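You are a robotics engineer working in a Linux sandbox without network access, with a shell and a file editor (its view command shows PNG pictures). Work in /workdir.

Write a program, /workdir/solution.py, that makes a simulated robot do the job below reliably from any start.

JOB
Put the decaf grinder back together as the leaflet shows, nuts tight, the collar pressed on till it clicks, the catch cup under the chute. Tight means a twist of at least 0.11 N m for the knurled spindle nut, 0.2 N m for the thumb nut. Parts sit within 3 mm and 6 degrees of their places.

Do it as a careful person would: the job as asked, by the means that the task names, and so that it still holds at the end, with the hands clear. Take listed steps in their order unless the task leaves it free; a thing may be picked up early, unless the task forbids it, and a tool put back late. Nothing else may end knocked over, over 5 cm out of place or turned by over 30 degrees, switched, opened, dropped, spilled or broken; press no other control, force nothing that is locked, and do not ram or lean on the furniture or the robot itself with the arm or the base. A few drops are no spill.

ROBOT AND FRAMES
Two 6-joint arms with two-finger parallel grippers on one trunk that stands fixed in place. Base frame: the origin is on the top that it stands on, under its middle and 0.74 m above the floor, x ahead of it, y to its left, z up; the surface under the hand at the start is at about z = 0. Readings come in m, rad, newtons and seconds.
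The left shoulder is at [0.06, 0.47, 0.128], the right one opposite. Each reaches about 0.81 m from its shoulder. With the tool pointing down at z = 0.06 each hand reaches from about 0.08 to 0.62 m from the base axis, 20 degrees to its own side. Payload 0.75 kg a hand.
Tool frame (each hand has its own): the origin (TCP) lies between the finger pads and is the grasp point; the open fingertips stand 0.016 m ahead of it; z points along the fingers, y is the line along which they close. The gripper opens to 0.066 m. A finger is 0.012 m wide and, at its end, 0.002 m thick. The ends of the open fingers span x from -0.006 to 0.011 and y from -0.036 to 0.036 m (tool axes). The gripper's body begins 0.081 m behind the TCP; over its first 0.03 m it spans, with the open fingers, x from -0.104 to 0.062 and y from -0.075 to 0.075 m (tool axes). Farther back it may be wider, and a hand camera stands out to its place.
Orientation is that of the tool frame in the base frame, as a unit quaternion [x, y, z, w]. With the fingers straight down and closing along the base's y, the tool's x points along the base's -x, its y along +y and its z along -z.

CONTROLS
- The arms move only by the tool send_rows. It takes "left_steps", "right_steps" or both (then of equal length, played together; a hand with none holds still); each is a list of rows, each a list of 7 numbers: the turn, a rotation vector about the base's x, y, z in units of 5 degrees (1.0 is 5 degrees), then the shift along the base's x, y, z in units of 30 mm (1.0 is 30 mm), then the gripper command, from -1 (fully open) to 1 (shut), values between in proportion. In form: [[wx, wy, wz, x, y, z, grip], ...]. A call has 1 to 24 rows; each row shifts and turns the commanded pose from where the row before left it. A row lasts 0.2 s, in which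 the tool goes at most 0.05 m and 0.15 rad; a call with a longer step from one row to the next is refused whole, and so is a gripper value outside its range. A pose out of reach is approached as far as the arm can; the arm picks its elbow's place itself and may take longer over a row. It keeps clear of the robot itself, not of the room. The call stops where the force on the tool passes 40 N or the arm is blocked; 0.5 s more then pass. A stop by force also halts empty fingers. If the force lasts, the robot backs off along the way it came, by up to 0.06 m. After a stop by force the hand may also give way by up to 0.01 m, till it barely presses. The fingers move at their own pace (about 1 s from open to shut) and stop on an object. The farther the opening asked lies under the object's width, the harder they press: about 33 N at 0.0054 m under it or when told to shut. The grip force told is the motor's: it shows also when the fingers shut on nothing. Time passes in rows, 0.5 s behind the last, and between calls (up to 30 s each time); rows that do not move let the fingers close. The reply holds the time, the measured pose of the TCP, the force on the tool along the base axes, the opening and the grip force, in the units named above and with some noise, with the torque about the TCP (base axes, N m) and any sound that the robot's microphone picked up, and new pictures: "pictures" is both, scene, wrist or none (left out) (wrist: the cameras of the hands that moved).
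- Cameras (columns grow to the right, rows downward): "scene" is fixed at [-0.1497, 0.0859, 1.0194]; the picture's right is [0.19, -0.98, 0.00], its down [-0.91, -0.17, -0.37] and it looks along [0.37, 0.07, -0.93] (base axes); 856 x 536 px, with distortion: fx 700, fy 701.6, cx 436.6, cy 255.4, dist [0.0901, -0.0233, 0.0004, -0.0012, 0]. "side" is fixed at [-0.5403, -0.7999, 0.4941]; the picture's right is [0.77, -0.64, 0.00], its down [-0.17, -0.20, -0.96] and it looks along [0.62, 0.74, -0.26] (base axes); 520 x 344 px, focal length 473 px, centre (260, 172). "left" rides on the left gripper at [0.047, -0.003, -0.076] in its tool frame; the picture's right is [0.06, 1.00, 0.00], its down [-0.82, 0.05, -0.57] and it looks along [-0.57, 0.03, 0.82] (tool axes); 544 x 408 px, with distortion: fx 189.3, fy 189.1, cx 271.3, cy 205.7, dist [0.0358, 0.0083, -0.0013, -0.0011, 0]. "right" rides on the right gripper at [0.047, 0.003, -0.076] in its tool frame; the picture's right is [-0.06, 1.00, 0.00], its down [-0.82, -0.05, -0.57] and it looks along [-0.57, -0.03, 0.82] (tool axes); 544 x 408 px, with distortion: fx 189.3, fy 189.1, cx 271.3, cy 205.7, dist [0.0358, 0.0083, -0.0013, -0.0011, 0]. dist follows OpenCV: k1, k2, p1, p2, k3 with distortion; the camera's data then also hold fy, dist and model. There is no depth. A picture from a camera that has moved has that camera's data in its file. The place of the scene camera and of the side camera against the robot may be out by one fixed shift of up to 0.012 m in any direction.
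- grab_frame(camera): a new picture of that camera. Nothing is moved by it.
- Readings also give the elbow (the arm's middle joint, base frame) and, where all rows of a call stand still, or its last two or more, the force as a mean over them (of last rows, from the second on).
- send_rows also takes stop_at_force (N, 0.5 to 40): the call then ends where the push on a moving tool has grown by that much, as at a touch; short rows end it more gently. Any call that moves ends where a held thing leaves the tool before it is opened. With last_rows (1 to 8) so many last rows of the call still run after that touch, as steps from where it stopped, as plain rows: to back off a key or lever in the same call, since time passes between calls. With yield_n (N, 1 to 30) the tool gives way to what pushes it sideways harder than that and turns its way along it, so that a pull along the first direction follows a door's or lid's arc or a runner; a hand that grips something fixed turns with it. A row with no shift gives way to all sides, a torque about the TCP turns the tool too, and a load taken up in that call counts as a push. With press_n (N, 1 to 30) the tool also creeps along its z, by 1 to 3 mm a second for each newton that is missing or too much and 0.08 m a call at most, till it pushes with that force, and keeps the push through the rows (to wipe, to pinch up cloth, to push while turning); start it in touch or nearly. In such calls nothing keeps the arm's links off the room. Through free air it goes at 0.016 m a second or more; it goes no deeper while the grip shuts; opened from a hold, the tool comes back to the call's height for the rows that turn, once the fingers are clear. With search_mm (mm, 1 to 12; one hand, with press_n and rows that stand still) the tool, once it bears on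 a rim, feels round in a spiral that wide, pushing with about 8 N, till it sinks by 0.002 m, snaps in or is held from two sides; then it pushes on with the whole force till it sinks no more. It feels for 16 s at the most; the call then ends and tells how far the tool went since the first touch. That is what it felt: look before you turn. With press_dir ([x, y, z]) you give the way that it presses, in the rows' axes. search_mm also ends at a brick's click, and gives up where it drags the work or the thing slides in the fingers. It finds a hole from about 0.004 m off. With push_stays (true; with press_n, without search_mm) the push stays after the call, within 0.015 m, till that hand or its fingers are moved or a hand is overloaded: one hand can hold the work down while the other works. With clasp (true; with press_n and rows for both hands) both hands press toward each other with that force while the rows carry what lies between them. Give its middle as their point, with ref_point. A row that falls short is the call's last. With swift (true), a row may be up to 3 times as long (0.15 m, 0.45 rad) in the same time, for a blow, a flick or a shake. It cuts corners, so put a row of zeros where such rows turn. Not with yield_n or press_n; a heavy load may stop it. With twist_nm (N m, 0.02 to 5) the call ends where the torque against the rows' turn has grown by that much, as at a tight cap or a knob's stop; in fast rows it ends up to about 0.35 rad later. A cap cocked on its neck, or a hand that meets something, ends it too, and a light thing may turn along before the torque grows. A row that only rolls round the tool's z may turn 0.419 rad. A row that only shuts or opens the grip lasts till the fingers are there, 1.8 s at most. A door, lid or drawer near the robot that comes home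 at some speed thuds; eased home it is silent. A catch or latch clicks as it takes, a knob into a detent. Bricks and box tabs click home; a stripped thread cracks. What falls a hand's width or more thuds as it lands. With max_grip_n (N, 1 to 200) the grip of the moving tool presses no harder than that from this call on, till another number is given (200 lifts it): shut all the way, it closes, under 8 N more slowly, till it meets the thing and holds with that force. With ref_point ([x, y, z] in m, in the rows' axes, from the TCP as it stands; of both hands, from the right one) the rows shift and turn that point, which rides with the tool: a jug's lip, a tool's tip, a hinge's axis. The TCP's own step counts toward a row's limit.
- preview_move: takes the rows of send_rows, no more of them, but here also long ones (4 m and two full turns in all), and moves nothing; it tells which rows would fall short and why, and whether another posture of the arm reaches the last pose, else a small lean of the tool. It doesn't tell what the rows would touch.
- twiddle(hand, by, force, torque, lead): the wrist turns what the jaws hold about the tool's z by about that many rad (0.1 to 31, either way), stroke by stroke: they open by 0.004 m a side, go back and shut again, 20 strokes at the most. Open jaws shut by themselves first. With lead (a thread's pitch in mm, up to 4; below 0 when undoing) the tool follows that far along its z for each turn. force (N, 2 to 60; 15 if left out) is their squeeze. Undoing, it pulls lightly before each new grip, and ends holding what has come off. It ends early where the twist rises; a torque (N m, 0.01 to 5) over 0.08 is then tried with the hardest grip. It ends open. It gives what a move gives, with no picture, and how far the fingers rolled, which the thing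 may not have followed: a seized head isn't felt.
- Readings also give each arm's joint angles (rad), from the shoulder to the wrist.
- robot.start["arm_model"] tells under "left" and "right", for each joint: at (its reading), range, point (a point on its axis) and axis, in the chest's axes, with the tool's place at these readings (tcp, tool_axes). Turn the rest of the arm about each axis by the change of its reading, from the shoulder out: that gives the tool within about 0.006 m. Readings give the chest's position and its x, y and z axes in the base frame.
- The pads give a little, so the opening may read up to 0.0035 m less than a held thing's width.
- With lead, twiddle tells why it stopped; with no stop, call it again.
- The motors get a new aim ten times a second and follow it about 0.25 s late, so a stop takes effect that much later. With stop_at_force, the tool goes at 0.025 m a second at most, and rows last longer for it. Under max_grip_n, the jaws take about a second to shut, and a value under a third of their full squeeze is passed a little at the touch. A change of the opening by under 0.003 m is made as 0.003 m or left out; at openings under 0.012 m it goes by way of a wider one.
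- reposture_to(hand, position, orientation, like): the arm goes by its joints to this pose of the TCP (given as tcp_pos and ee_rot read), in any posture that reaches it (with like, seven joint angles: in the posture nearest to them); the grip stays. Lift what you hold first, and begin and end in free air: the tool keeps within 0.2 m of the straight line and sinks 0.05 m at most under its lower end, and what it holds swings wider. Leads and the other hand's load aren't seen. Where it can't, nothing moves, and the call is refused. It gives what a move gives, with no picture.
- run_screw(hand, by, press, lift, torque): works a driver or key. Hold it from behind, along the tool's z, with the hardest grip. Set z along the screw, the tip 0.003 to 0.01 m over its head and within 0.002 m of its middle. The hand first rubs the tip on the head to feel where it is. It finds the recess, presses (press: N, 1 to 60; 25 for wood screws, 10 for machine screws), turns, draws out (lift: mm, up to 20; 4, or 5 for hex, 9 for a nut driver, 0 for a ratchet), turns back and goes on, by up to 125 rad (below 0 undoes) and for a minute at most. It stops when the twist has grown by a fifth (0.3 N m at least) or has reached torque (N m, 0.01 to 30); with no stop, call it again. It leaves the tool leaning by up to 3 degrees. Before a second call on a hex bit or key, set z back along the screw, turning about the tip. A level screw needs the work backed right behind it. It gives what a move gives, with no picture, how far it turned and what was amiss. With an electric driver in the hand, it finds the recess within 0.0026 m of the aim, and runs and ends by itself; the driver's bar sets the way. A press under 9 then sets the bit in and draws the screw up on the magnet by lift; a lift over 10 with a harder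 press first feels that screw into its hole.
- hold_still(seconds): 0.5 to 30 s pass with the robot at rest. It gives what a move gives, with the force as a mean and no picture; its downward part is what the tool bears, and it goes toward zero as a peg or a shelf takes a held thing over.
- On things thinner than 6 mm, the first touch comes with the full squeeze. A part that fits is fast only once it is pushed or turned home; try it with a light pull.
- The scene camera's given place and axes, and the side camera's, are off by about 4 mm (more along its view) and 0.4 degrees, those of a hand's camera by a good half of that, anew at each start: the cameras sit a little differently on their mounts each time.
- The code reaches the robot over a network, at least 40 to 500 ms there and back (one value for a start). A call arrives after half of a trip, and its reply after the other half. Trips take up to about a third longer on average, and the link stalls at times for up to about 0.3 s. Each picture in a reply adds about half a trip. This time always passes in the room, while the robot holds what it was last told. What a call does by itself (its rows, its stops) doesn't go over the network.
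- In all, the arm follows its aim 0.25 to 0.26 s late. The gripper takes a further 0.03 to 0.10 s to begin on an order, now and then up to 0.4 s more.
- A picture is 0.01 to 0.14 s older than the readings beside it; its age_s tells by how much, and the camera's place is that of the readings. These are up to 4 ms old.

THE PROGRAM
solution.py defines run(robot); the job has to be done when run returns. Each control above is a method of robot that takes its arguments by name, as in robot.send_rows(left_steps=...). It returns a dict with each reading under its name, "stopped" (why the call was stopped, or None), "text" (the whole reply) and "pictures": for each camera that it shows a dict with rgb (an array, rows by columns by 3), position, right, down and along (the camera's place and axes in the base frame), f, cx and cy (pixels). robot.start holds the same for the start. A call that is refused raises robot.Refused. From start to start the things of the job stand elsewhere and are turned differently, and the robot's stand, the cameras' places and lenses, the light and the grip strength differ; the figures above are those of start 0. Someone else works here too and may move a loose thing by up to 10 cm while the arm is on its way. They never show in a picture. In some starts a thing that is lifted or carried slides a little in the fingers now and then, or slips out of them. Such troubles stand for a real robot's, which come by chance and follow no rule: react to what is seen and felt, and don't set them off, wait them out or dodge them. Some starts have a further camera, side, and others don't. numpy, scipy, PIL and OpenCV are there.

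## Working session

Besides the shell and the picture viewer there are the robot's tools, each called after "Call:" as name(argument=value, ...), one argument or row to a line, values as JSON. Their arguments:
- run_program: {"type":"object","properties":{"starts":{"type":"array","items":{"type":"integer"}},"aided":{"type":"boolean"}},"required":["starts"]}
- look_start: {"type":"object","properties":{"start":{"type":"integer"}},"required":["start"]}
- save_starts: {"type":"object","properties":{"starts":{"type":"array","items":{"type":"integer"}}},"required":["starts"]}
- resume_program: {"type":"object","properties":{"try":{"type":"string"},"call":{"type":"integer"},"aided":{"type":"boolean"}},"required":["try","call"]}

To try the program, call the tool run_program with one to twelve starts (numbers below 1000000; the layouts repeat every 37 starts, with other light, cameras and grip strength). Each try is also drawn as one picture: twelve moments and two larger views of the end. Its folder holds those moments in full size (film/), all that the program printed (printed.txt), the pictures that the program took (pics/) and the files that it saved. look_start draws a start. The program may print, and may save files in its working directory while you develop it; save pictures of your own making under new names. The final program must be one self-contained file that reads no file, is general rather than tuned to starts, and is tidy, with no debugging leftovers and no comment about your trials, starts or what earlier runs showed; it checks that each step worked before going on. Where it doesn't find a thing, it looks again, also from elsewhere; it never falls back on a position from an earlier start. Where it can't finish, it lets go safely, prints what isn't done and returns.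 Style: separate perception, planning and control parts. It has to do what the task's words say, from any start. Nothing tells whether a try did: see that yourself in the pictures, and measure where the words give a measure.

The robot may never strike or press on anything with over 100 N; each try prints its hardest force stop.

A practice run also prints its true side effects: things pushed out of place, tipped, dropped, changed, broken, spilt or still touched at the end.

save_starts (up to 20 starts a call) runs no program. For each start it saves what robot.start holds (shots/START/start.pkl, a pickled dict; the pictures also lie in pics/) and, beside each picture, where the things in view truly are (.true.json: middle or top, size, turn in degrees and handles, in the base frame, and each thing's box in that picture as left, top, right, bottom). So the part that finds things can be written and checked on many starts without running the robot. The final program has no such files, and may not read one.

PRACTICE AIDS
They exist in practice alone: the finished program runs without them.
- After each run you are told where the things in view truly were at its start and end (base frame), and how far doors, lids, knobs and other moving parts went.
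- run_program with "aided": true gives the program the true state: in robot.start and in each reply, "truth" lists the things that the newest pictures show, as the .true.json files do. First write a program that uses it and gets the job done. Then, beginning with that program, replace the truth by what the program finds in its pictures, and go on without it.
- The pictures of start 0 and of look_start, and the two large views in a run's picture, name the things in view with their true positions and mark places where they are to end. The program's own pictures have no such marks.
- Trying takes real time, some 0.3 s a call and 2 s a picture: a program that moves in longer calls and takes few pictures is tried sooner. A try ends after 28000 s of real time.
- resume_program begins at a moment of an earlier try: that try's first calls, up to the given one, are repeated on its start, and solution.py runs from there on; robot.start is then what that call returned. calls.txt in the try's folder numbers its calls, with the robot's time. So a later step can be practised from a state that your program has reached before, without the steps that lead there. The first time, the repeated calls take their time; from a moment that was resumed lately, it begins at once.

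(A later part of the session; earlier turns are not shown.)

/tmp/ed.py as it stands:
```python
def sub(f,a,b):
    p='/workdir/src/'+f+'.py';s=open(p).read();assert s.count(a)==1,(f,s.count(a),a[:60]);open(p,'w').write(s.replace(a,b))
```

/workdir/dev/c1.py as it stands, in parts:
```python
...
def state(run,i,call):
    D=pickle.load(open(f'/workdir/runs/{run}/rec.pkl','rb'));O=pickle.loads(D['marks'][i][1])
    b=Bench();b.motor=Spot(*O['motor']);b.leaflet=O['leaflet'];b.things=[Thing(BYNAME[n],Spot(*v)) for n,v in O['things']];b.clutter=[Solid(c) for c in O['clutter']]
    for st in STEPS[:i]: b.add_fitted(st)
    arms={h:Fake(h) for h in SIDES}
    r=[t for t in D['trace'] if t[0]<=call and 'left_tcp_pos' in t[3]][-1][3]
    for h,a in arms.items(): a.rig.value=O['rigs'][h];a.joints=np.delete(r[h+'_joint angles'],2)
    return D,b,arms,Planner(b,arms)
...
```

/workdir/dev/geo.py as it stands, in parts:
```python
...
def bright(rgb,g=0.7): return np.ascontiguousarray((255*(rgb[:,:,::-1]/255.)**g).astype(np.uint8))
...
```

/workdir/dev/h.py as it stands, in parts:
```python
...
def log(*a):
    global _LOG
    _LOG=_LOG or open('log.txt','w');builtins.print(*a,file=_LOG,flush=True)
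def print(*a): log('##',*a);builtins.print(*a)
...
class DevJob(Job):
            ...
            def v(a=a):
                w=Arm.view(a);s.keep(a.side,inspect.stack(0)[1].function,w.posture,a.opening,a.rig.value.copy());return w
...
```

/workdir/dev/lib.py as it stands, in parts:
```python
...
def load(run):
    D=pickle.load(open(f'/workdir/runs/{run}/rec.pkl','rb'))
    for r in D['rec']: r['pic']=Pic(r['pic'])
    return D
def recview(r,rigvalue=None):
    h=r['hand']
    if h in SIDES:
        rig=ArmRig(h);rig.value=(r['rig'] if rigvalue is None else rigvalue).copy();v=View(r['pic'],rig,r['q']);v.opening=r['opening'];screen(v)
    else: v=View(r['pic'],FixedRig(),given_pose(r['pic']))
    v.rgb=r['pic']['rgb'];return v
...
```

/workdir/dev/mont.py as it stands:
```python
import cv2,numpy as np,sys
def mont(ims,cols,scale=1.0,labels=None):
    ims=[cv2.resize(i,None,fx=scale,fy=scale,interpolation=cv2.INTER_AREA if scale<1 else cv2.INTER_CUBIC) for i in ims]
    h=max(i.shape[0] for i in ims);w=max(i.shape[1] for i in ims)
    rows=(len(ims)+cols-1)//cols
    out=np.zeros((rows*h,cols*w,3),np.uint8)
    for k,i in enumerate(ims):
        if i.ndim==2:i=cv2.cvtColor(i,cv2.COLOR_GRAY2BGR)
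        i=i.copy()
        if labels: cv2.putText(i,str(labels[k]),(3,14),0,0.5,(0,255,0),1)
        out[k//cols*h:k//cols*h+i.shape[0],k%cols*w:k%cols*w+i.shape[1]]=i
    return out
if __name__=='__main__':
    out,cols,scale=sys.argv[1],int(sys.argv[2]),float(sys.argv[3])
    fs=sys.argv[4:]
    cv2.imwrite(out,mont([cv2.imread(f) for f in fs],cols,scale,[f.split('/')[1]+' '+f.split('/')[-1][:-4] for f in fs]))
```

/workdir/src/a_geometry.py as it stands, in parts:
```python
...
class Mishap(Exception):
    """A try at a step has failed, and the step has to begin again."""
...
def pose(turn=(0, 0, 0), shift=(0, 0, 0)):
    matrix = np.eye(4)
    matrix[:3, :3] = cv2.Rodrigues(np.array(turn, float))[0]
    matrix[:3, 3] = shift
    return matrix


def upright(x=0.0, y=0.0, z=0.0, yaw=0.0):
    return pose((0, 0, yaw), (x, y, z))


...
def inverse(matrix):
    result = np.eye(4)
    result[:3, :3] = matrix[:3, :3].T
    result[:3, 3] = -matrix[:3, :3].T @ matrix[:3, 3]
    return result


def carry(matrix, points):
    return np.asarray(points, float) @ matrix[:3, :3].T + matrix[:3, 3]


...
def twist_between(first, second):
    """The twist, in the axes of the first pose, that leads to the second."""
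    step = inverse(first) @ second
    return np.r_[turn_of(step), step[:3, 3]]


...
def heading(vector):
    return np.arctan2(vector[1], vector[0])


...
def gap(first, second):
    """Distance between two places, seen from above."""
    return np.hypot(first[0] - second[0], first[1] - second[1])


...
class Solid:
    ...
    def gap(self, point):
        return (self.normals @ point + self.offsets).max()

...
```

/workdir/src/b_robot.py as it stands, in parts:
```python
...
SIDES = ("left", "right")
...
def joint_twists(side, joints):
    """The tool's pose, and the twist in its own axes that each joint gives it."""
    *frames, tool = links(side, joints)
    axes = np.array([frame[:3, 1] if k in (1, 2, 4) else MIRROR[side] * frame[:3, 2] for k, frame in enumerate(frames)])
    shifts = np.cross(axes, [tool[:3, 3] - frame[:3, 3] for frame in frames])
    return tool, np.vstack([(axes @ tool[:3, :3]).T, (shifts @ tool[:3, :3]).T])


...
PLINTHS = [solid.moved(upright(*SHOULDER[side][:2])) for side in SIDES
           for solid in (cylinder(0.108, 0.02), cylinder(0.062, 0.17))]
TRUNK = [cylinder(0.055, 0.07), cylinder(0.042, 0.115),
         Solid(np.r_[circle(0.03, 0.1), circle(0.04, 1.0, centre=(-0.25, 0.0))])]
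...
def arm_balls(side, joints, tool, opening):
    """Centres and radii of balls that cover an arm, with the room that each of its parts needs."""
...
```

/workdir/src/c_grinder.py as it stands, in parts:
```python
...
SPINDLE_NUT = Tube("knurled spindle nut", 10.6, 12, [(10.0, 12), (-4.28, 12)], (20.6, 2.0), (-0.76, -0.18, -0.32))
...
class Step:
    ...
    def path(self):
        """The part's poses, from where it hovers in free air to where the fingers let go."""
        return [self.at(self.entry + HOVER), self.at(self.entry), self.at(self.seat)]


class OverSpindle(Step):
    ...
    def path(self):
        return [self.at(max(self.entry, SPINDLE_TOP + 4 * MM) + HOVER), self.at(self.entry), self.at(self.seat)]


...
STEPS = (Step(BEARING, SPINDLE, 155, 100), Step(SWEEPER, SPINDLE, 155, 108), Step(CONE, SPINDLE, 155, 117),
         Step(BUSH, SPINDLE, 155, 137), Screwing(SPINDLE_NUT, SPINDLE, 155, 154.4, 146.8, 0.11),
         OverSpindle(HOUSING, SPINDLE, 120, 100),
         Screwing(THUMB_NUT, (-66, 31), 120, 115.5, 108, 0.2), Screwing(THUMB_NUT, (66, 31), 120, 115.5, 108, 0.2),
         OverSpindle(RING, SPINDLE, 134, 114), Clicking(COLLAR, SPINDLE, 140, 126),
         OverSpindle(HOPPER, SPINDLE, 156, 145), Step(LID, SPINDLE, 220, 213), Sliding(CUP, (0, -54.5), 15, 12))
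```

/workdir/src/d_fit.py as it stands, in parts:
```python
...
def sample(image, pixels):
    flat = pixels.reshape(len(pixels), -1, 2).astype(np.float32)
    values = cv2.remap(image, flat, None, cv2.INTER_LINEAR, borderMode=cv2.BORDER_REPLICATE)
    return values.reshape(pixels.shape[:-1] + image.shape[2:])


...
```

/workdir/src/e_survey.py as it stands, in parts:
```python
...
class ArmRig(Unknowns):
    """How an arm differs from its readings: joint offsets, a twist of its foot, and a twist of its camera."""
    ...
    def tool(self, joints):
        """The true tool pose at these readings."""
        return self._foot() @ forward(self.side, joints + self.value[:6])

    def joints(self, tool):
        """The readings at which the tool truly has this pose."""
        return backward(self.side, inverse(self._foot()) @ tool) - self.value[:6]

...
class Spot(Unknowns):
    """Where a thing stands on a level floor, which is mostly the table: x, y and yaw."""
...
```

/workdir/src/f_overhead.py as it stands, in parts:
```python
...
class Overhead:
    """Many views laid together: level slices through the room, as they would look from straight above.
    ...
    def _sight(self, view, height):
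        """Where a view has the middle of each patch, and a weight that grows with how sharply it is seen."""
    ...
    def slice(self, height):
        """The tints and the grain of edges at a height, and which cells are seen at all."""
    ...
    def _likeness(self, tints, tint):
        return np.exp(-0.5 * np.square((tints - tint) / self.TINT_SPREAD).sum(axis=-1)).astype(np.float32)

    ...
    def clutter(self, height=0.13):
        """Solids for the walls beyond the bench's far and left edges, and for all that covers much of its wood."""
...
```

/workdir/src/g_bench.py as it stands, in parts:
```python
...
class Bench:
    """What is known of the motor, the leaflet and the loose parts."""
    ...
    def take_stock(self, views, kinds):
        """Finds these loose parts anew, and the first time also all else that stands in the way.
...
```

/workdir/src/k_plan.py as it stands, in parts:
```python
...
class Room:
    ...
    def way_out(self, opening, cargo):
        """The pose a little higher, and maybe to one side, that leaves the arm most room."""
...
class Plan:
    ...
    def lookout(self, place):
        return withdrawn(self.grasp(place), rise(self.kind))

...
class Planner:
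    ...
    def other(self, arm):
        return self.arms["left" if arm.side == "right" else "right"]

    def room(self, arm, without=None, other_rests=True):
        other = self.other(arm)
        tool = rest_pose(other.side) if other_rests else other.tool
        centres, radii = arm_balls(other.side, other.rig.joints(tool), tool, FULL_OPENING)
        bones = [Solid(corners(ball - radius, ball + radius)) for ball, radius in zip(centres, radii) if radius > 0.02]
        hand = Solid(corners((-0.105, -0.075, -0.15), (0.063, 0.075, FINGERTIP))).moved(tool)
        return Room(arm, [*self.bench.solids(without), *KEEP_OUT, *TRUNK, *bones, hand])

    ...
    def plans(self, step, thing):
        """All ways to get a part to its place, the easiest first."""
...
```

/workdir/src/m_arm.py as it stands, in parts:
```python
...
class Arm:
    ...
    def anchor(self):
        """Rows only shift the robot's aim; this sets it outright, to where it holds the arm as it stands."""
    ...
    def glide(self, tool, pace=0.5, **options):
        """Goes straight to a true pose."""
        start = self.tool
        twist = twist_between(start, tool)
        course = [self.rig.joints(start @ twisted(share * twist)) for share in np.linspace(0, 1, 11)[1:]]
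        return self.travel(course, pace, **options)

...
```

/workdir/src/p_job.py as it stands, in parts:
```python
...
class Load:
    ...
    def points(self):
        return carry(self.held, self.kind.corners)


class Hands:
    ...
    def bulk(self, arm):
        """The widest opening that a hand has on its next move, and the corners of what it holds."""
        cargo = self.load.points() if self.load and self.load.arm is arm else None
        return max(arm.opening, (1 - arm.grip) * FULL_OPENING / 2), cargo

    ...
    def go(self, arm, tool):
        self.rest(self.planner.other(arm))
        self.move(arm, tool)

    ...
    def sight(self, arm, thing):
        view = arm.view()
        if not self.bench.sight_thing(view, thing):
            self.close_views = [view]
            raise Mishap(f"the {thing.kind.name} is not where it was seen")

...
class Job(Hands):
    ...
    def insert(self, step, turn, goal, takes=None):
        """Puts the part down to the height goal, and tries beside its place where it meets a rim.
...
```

View /workdir/runs/048_start44/film.png

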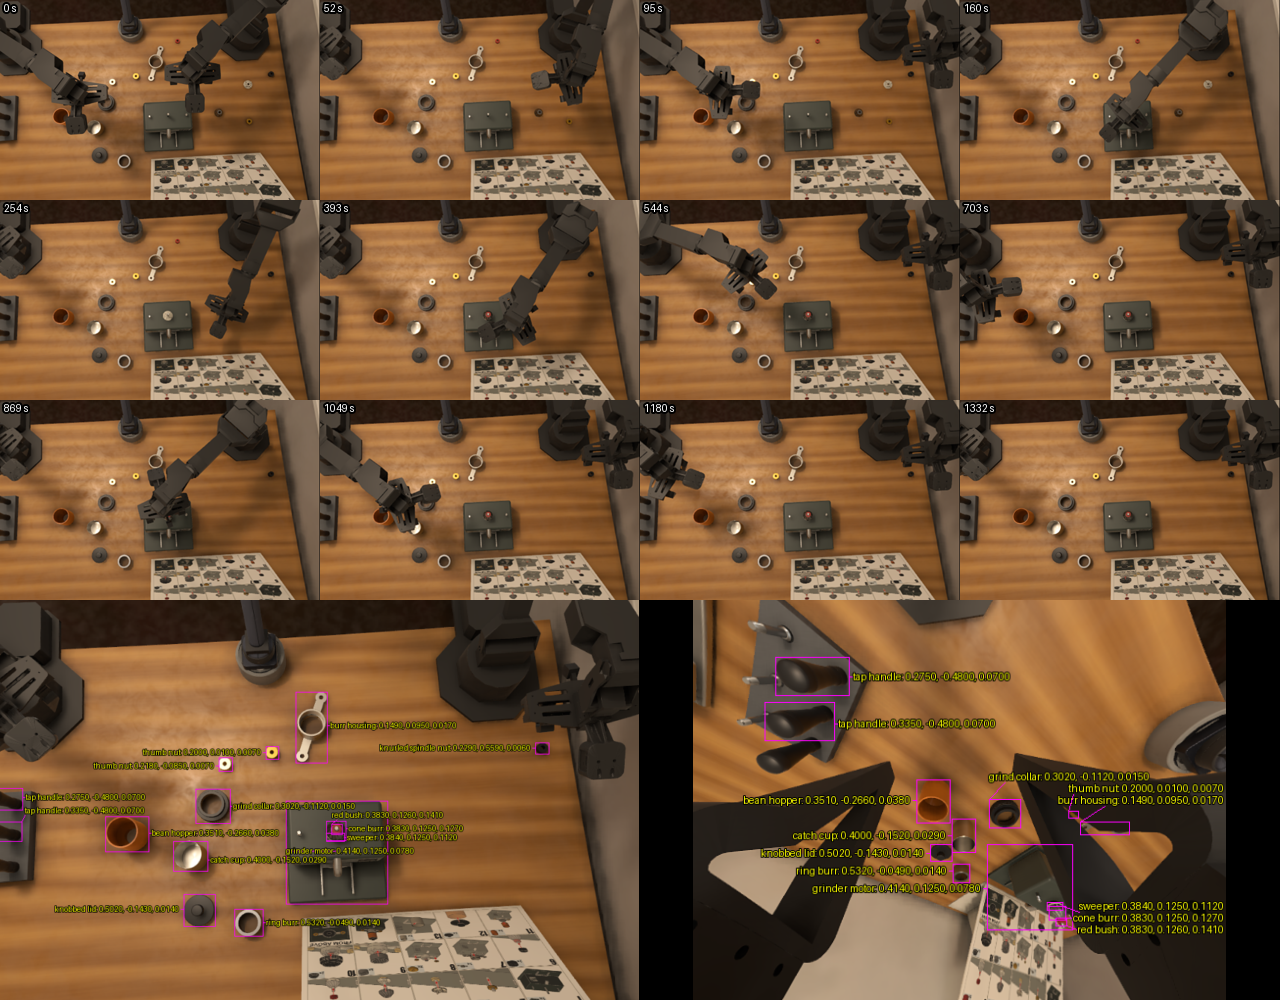

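```bash
cd /workdir/dev; cat > g6.py <<'EOF'
from c1 import *
D,b,arms,P=state('048_start44',4,209);a=arms['left']
print([c.points.min(0).round(3).tolist() for c in b.clutter])
for n,k,kw,r in D['trace']:
    if 209<=n<=220 and 'left_tcp_pos' in r:
        q=np.delete(r['left_joint angles'],2);T=a.rig.tool(q);c,rad=arm_balls('left',q,T,.036)
        print(n,k,len(kw.get('left_steps',[])),T[:3,3].round(3),'yaw %.2f'%heading(-T[:3,0]),'z',T[:3,2],q,'F',r['left_wrist_force'],'maxy %.3f'%(c[:,1]+rad).max(),c[(c[:,1]+rad).argmax()])
th=[t for t in b.things if t.kind is SPINDLE_NUT][0]
for p in P.plans(STEPS[4],th)[:3]:
    q=a.rig.joints(p.lookout(th.spot.pose()));c,rad=arm_balls('left',q,a.rig.tool(q),.036);print(p.cost,p.yaw,p.tilt,(c[:,1]+rad).max())
ims=[bright(r['pic']['rgb'],.7) for r in D['rec'] if r['tour']==0 and r['hand']=='left'][-2:]
cv2.imwrite('/tmp/a.png',np.hstack(ims))
EOF
python3 g6.py; grep -l "start7\|start44\|start81\|start118" /dev/null; ls -d ../runs/*_start{7,44,81,118} 2>/dev/null | tr '\n' ' '
```

```text
[[0.746, -1.0, 0.0], [-1.0, 0.818, 0.0], [0.508, 0.624, 0.0], [0.252, -0.5, 0.0]]
209 send_rows 5 [0.38 0.13 0.17] yaw -0.80 z [-0.01  0.02 -1.  ] [ 0.83  0.42  1.18 -0.02  1.56  0.07] F [1.1, 0.6, -6.3] maxy 0.416 [0.15 0.37 0.33]
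211 send_rows 24 [0.24 0.56 0.16] yaw 1.28 z [ 0.04  0.03 -1.  ] [-0.47 -0.55  2.3  -0.03  1.32  0.86] F [-0.8, -2.7, 2.6] maxy 0.677 [0.24 0.67 0.26]
212 reposture_to 0 [0.24 0.56 0.16] yaw 1.28 z [ 0.04  0.03 -1.  ] [-0.47 -0.55  2.3  -0.03  1.32  0.86] F [0.4, 1.6, -0.2] maxy 0.677 [0.24 0.67 0.26]
213 send_rows 6 [0.24 0.56 0.19] yaw 1.28 z [ 0.04  0.04 -1.  ] [-0.46 -0.56  2.21 -0.03  1.43  0.86] F [1.7, 0.9, -6.7] maxy 0.676 [0.24 0.67 0.29]
214 send_rows 8 [0.24 0.57 0.16] yaw 1.28 z [ 0.04  0.04 -1.  ] [-0.46 -0.53  2.29 -0.04  1.31  0.86] F [-0.3, -0.2, -0.4] maxy 0.679 [0.25 0.67 0.26]
215 reposture_to 0 [0.24 0.57 0.16] yaw 1.28 z [ 0.04  0.04 -1.  ] [-0.46 -0.53  2.29 -0.04  1.32  0.86] F [2.7, 0.6, 1.4] maxy 0.679 [0.25 0.67 0.26]
216 send_rows 6 [0.24 0.57 0.19] yaw 1.27 z [ 0.04  0.04 -1.  ] [-0.46 -0.55  2.2  -0.03  1.42  0.85] F [1.8, 1.9, -5.9] maxy 0.678 [0.25 0.67 0.29]
217 send_rows 8 [0.25 0.57 0.16] yaw 1.29 z [ 0.07  0.06 -1.  ] [-0.46 -0.52  2.3  -0.04  1.26  0.87] F [-0.5, -1.0, 1.8] maxy 0.682 [0.25 0.68 0.26]
218 reposture_to 0 [0.25 0.57 0.16] yaw 1.29 z [ 0.07  0.06 -1.  ] [-0.46 -0.52  2.3  -0.04  1.26  0.87] F [1.8, 1.7, 0.2] maxy 0.682 [0.25 0.67 0.26]
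219 send_rows 6 [0.25 0.57 0.19] yaw 1.28 z [ 0.07  0.06 -1.  ] [-0.47 -0.54  2.21 -0.04  1.37  0.86] F [1.2, 2.3, -6.2] maxy 0.682 [0.25 0.68 0.28]
220 send_rows 19 [0.38 0.17 0.27] yaw -0.58 z [ 0.01 -0.   -1.  ] [ 0.77  0.33  0.98 -0.02  1.82  0.22] F [-10.5, 10.3, -8.1] maxy 0.435 [0.15 0.39 0.34]
1.2704572403563277 1.3089969389957492 0.0 0.6751515069330177
1.2973072397033922 -0.2617993877991478 0.0 0.6492795606855759
1.3074716387609109 -0.5235987755982974 0.0 0.650951905283833
../runs/028_start7 ../runs/029_start7 ../runs/031_start7 ../runs/048_start44 Traceback (most recent call last):
  File "/workdir/dev/g6.py", line 11, in <module>
    ims=[bright(r['pic']['rgb'],.7) for r in D['rec'] if r['tour']==0 and r['hand']=='left'][-2:]
                ~~~~~~~~^^^^^^^
KeyError: 'rgb'
```

View /tmp/a.png

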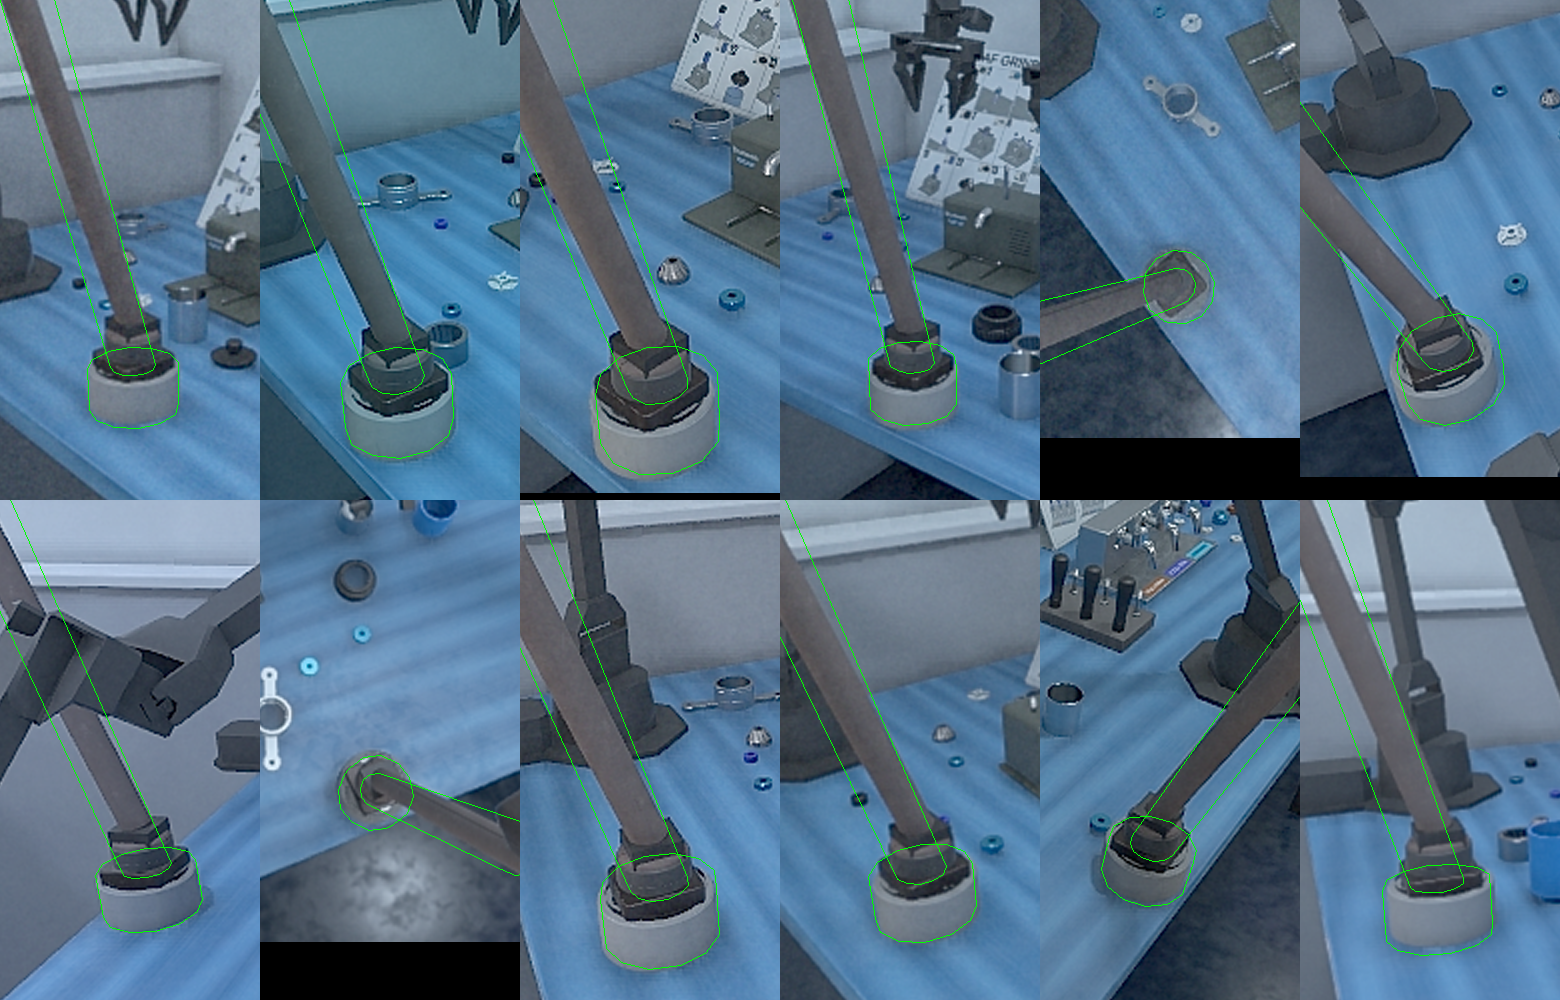

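```bash
cd /workdir/dev; cat > g7.py <<'EOF'
from lib import *
import os
out=[]
for f in sorted(glob.glob('/workdir/runs/0[34]*/rec.pkl')):
    try: D=pickle.load(open(f,'rb'));O=pickle.loads(D['marks'][1][1])
    except Exception: continue
    tap=[r['truth']['tap handle'] for r in D['rec'] if 'tap handle' in r['truth']]
    if tap: out.append((tap[0][0]['centre'][1],round(O['clutter'][1][:,1].min(),3),round(O['clutter'][0][:,0].min(),3),f.split('/')[-2]))
for y in sorted({o[0] for o in out}): print(y,[o[1] for o in out if o[0]==y],'far',sorted({o[2] for o in out if o[0]==y}))
D=load('048_start44');R=[r for r in D['rec'] if r['tour']==0 and r['hand'] in SIDES and r['tag'].startswith('tour')]
V=[recview(r,D['rigs'][r['hand']]) for r in R];o=Overhead(V,[*PLINTHS,*TRUNK]);t,_,seen=o.slice(0.);wood=seen&(o._likeness(t*[.5,1,1],0.)>.3)
g=np.clip(128+t*[100,250,250],0,255).astype(np.uint8)[::-1,::-1];w=np.dstack([wood*255,seen*100,seen*100]).astype(np.uint8)[::-1,::-1]
L=[bright(v.rgb,.7) for v in V if v.rig.side=='left'][-2:]
cv2.imwrite('/tmp/a.png',np.vstack([np.hstack([g,w]),cv2.copyMakeBorder(np.hstack(L),0,0,0,232,0)]))
EOF
python3 g7.py
```

```text
-0.48 [np.float64(0.614), np.float64(0.624), np.float64(0.624), np.float64(0.624), np.float64(0.626), np.float64(0.616), np.float64(0.63), np.float64(0.624), np.float64(0.634), np.float64(0.618), np.float64(0.818), np.float64(0.818), np.float64(0.818), np.float64(0.818), np.float64(0.818)] far [np.float64(0.682), np.float64(0.694), np.float64(0.738), np.float64(0.74), np.float64(0.742), np.float64(0.744), np.float64(0.746), np.float64(0.748)]
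-0.43 [np.float64(0.668), np.float64(0.656), np.float64(0.68), np.float64(0.674), np.float64(0.682), np.float64(0.67), np.float64(0.682), np.float64(0.676), np.float64(0.674), np.float64(0.678), np.float64(0.672), np.float64(0.678), np.float64(0.67), np.float64(0.682), np.float64(0.696), np.float64(0.666), np.float64(0.668), np.float64(0.678), np.float64(0.676), np.float64(0.668), np.float64(0.672), np.float64(0.676), np.float64(0.818), np.float64(0.672), np.float64(0.67), np.float64(0.818), np.float64(0.672)] far [np.float64(0.686), np.float64(0.69), np.float64(0.692), np.float64(0.732), np.float64(0.736), np.float64(0.738), np.float64(0.74), np.float64(0.742), np.float64(0.744), np.float64(0.746), np.float64(0.748), np.float64(0.752)]
-0.38 [np.float64(0.712), np.float64(0.728), np.float64(0.722), np.float64(0.716), np.float64(0.72), np.float64(0.718), np.float64(0.72), np.float64(0.718), np.float64(0.72), np.float64(0.72)] far [np.float64(0.68), np.float64(0.686), np.float64(0.69), np.float64(0.698), np.float64(0.7), np.float64(0.728), np.float64(0.742)]
-0.33 [np.float64(0.762), np.float64(0.774)] far [np.float64(0.69), np.float64(0.694)]
```

View /tmp/a.png

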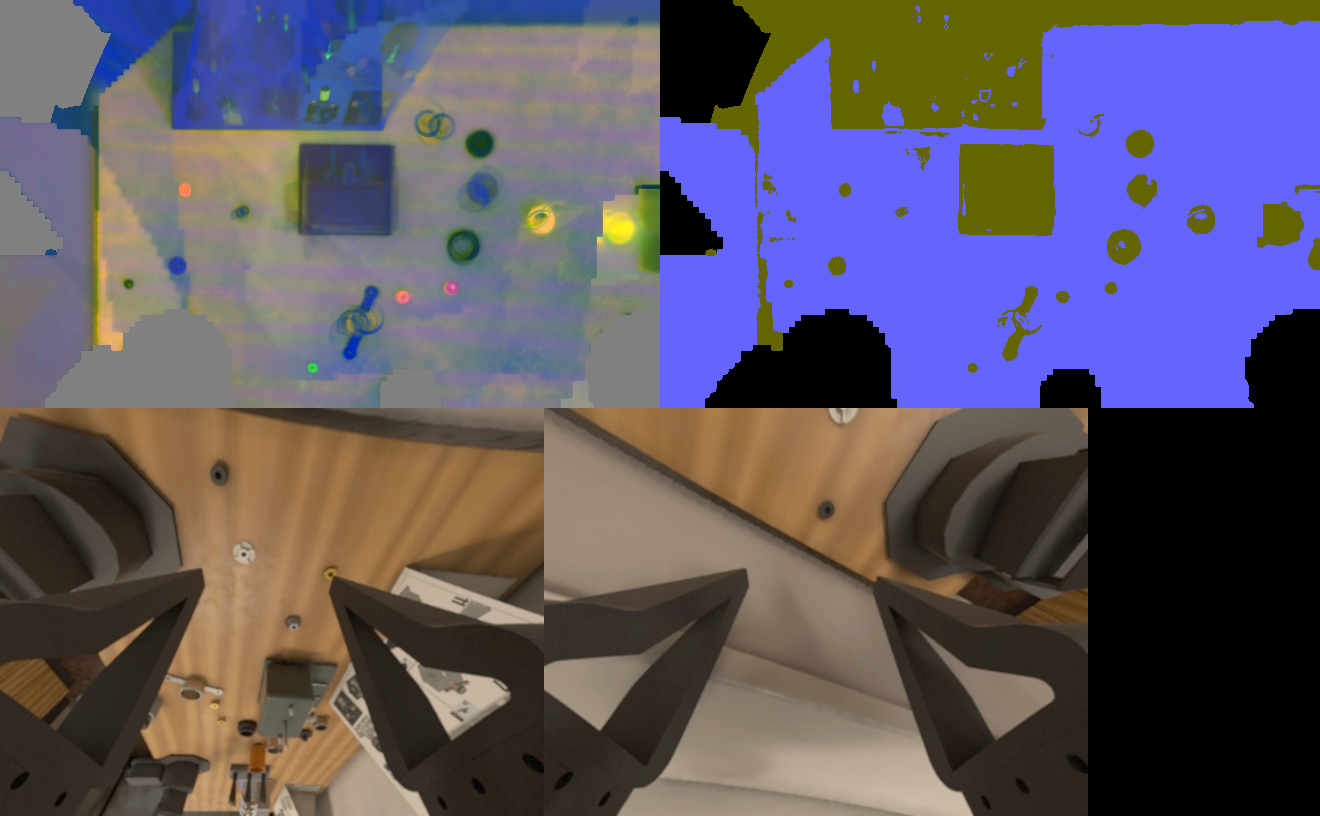

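```bash
cd /workdir; cp -r src /tmp/src_bak7; python3 - <<'EOF'
import sys;sys.path.insert(0,'/tmp')
from ed import sub
sub('f_overhead','''        self.woods = []
        for view in views:
            pixels, weights = self._sight(view, 0.0)
            self.woods.append(np.median(sample(view.image, pixels[weights >= 0.05 * weights.max()]), axis=0))
''','''        self.woods = self._woods()

    def _woods(self):
        """The wood's colour in each view. One view may show more wall than wood, but most of a camera's do not."""
        colours = []
        for view in self.views:
            pixels, weights = self._sight(view, 0.0)
            colours.append(sample(view.image, pixels[weights >= 0.05 * weights.max()]))
        warmths = [np.log((each[:, 0] + 8) / (each[:, 2] + 8)) for each in colours]
        woods = []
        for view, colour, warmth in zip(self.views, colours, warmths):
            usual = np.median([np.median(each) for other, each in zip(self.views, warmths) if other.rig is view.rig])
            unlike = np.abs(warmth - usual)
            woods.append(np.median(colour[unlike <= max(0.25, np.quantile(unlike, 0.05))], axis=0))
        return woods
''')
sub('p_job','''        """Takes an arm along a free route to a pose."""
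''','''        """Takes an arm along a free route to a pose. It backs off from what it meets, and does not go that way again."""
''')
sub('p_job','''            arm.glide(room.way_out(*self.bulk(arm)))
        raise''','''            bumped = course is not None and arm.bumped
            arm.glide(room.way_out(*self.bulk(arm)))
            if bumped:
                raise Mishap(f"the {arm.side} arm has met something on its way")
        raise''')
sub('m_arm','''                slipped = "left the tool" in (self.reply["stopped"] or "")
                self.anchor()
                if slipped:
''','''                reason = self.reply["stopped"] or ""
                self.bumped = "force" in reason or "blocked" in reason
                self.anchor()
                if "left the tool" in reason:
''')
sub('m_arm','''        self.heard = ""
''','''        self.heard, self.bumped = "", False
''')
sub('p_job','''            self.go(arm, plan.lookout(thing.spot.pose()))
            self.sight(arm, thing)
''','''            self.failed.append(plan)
            self.go(arm, plan.lookout(thing.spot.pose()))
            self.failed.pop()
            self.sight(arm, thing)
''')
EOF
grep -h -o "stopped in row[^{}']*" runs/0*/log.txt | sed 's/[0-9.]\+/N/g; s/left\|right/X/' | cut -c1-110 | sort | uniq -c | sort -rn | head -8
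cat > dev/g8.py <<'EOF'
from lib import *
for f in sorted(glob.glob('/workdir/runs/0[34]*/rec.pkl'))[int(sys.argv[1])::2]:
    run=f.split('/')[-2]
    try: D=load(run);O=pickle.loads(D['marks'][1][1])
    except Exception: continue
    R=[r for r in D['rec'] if r['tour']==0 and r['hand'] in SIDES and r['tag'].startswith('tour')]
    A=[r for r in D['rec'] if r['tag'].startswith('after')]
    if not R or not A or 'tap handle' not in A[0]['truth']: continue
    T=A[0]['truth'];rigs={h:ArmRig(h) for h in SIDES};V=[]
    for r in R:
        v=recview(r);v.rig=rigs[r['hand']];v.rig.value=O['rigs'][r['hand']];V.append(v)
    out=[]
    for old in (1,0):
        keep=Overhead._woods
        if old: Overhead._woods=lambda s:[np.median(sample(v.image,p[w>=.05*w.max()]),axis=0) for v in s.views for p,w in [s._sight(v,0.)]]
        b=Bench();b.motor=Spot(*O['motor']);b.take_stock(V,[s.kind for s in STEPS]);Overhead._woods=keep
        ok=[t.score for t in b.things if any(gap(t.spot.value,u['centre'])<.012 for u in T.get(t.kind.name,[]))]
        out.append(f"{len(ok)} {min(ok):.2f} {np.mean(ok):.2f} wall {(b.clutter[1].points[:,1].min()-1.1-T['tap handle'][0]['centre'][1])*1000:.0f} far {b.clutter[0].points[:,0].min():.2f} n{len(b.clutter)} {'L' if b.leaflet is not None else '-'}")
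    print(run,' | '.join(out),flush=True)
EOF
cd dev; export OMP_NUM_THREADS=1 OPENBLAS_NUM_THREADS=1; (timeout 560 python3 g8.py 0 > /tmp/o1 2>&1 & timeout 560 python3 g8.py 1 > /tmp/o2 2>&1; wait); cat /tmp/o1 /tmp/o2 | wc -l; cat /tmp/o1 /tmp/o2 | awk '{d=$6-$16; if (d>10||d<-10||$2!=$12||$12<13||$9!=$19||$10!=$20||$16>25||$16<-25||$13<$3-0.02) print}'
```

```text
     55 stopped in row N (X hand)
     34 stopped in row N (X hand): the force on the tool passed its limit at N N (the readings are from after the stop
     21 stopped in row N (X hand): the held thing left the tool; the commanded pose is now the measured one
16
043_start136 12 0.26 0.52 wall -0 far 0.69 n3 L | 12 0.26 0.51 wall -2 far 0.69 n3 L
043_start15 13 0.23 0.49 wall 148 far 0.74 n4 L | 13 0.23 0.49 wall -2 far 0.74 n3 L
048_start16 13 0.33 0.46 wall 198 far 0.74 n3 L | 13 0.32 0.46 wall 0 far 0.74 n3 L
048_start47 11 0.36 0.49 wall 2 far 0.74 n3 L | 13 0.31 0.48 wall -2 far 0.74 n3 L
043_start139 13 0.27 0.51 wall 198 far 0.74 n4 L | 13 0.26 0.50 wall 2 far 0.74 n3 L
043_start16 13 0.32 0.46 wall 198 far 0.74 n3 L | 13 0.31 0.46 wall 0 far 0.74 n3 L
043_start33 13 0.41 0.50 wall 148 far 0.75 n4 L | 13 0.41 0.50 wall -4 far 0.75 n3 L
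048_start44 13 0.29 0.47 wall 198 far 0.74 n4 L | 13 0.29 0.48 wall 2 far 0.74 n3 L
048_start73 13 0.30 0.50 wall 198 far 0.74 n4 L | 13 0.29 0.50 wall 4 far 0.74 n3 L
```

```bash
cd /workdir/dev; cat > g9.py <<'EOF'
from lib import *
for run in sys.argv[1:]:
    D=load(run);R=[r for r in D['rec'] if r['held'] is not None and 'cup' in r['tag']];r=R[-1];h=r['hand'];rig=ArmRig(h);rig.value=r['rig'];M=inverse(upright(*r['motor'][:2],0,r['motor'][2]));print(run,h)
    out=[]
    for n,k,kw,t in D['trace']:
        if r['call']-1<=n<=r['call']+22 and h+'_tcp_pos' in t:
            q=np.delete(t[h+'_joint angles'],2);T,tw=joint_twists(h,q);rd=pose(Rotation.from_quat(t[h+'_ee_rot']).as_rotvec(),t[h+'_tcp_pos']);q=q+np.linalg.pinv(tw[3:])@twist_between(T,rd)[3:]
            p=(M@rig.tool(q)@r['held'])[:3,3]*1000;out.append(f"{k[0]}({p[0]:.1f} {p[1]:.1f} {p[2]:.1f})")
            if t[h+'_opening']>.054: break
    print(*out)
    for r in R[-1:]+[x for x in D['rec'] if x['tag'].startswith('inspect')][:1]:
        m=r['truth']['grinder motor'][0];c=r['truth']['catch cup'][0];print('  true',carry(inverse(upright(*m['centre'][:2],0,np.radians(m['yaw']))),c['centre'])[:2]*1000,c['foot_top_z'],c['tilt'])
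EOF
python3 g9.py 048_start16 048_start47 048_start73
```

```text
048_start16 right
s(-0.8 -54.2 14.3) s(-0.6 -53.4 14.5) s(-0.7 -53.4 14.5) s(-1.0 -53.4 14.5) s(0.2 -53.3 12.6) s(0.4 -53.2 12.2) s(0.3 -53.2 11.9) s(0.0 -53.1 11.4) s(0.0 -53.0 11.4) s(0.0 -53.0 11.4) r(-0.0 -52.9 11.4) s(-0.3 -53.0 11.6)
  true [  0.08 -55.04] [0.015, 0.073] 1
  true [  1.15 -53.07] [0.012, 0.07] 0
048_start47 left
s(-0.6 -55.0 16.0) s(-0.4 -53.5 15.7) s(-0.8 -53.0 16.2) s(-1.1 -52.5 15.7) s(-1.4 -50.9 15.3) s(-1.5 -51.1 14.6) s(-1.6 -51.1 12.8) s(-1.5 -51.0 12.4) s(-1.7 -51.0 12.3) s(-1.8 -50.9 12.3) r(-1.8 -51.0 12.5) s(-1.8 -51.1 12.7)
  true [ -0.98 -57.13] [0.015, 0.074] 0
  true [ -1.63 -53.06] [0.012, 0.07] 0
048_start73 left
s(-1.0 -55.1 13.7) s(-0.9 -55.0 13.8) s(-0.9 -55.1 13.9) s(-0.9 -55.1 14.1) s(-0.8 -55.2 14.2) s(-0.7 -55.1 14.1) r(-1.2 -55.5 14.1) s(-0.1 -57.6 15.3)
  true [  0.9  -56.14] [0.014, 0.073] 1
  true [  0.98 -57.13] [0.012, 0.07] 0
```

```bash
cd /workdir; ls; ls src; wc -l src/*.py; awk 'length>120 {print FILENAME": "FNR}' src/*.py; cat dev/final.sh; cat dev/mk.sh; ls runs | tail -20
```

```text
dev
pics
runs
shots
solution.py
src
start0
a_geometry.py
b_robot.py
c_grinder.py
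d_fit.py
e_survey.py
f_overhead.py
g_bench.py
k_plan.py
m_arm.py
p_job.py
z_run.py
   136 src/a_geometry.py
   113 src/b_robot.py
   345 src/c_grinder.py
   180 src/d_fit.py
   135 src/e_survey.py
   153 src/f_overhead.py
   216 src/g_bench.py
   415 src/k_plan.py
   343 src/m_arm.py
   519 src/p_job.py
    11 src/z_run.py
  2566 total
src/p_job.py: 53
#!/bin/bash
cd /workdir; cat src/[a-z]_*.py | grep -v -E '^\s+self\.last = |\.score = score$' > solution.py; python3 -m py_compile solution.py && rm -rf __pycache__
#!/bin/bash
# mk.sh [dev files...] : builds solution.py
cd /workdir; cat src/[a-y]_*.py > solution.py; for f in "$@"; do cat $f >> solution.py; done; python3 -m py_compile solution.py && rm -rf __pycache__
043_start31
043_start32
043_start33
044_start16
045_start49
046_start269087
046_start298536
046_start323096
046_start355414
046_start389835
046_start530109
046_start607496
046_start622129
046_start626109
046_start683614
047_start16
048_start16
048_start44
048_start47
048_start73
```

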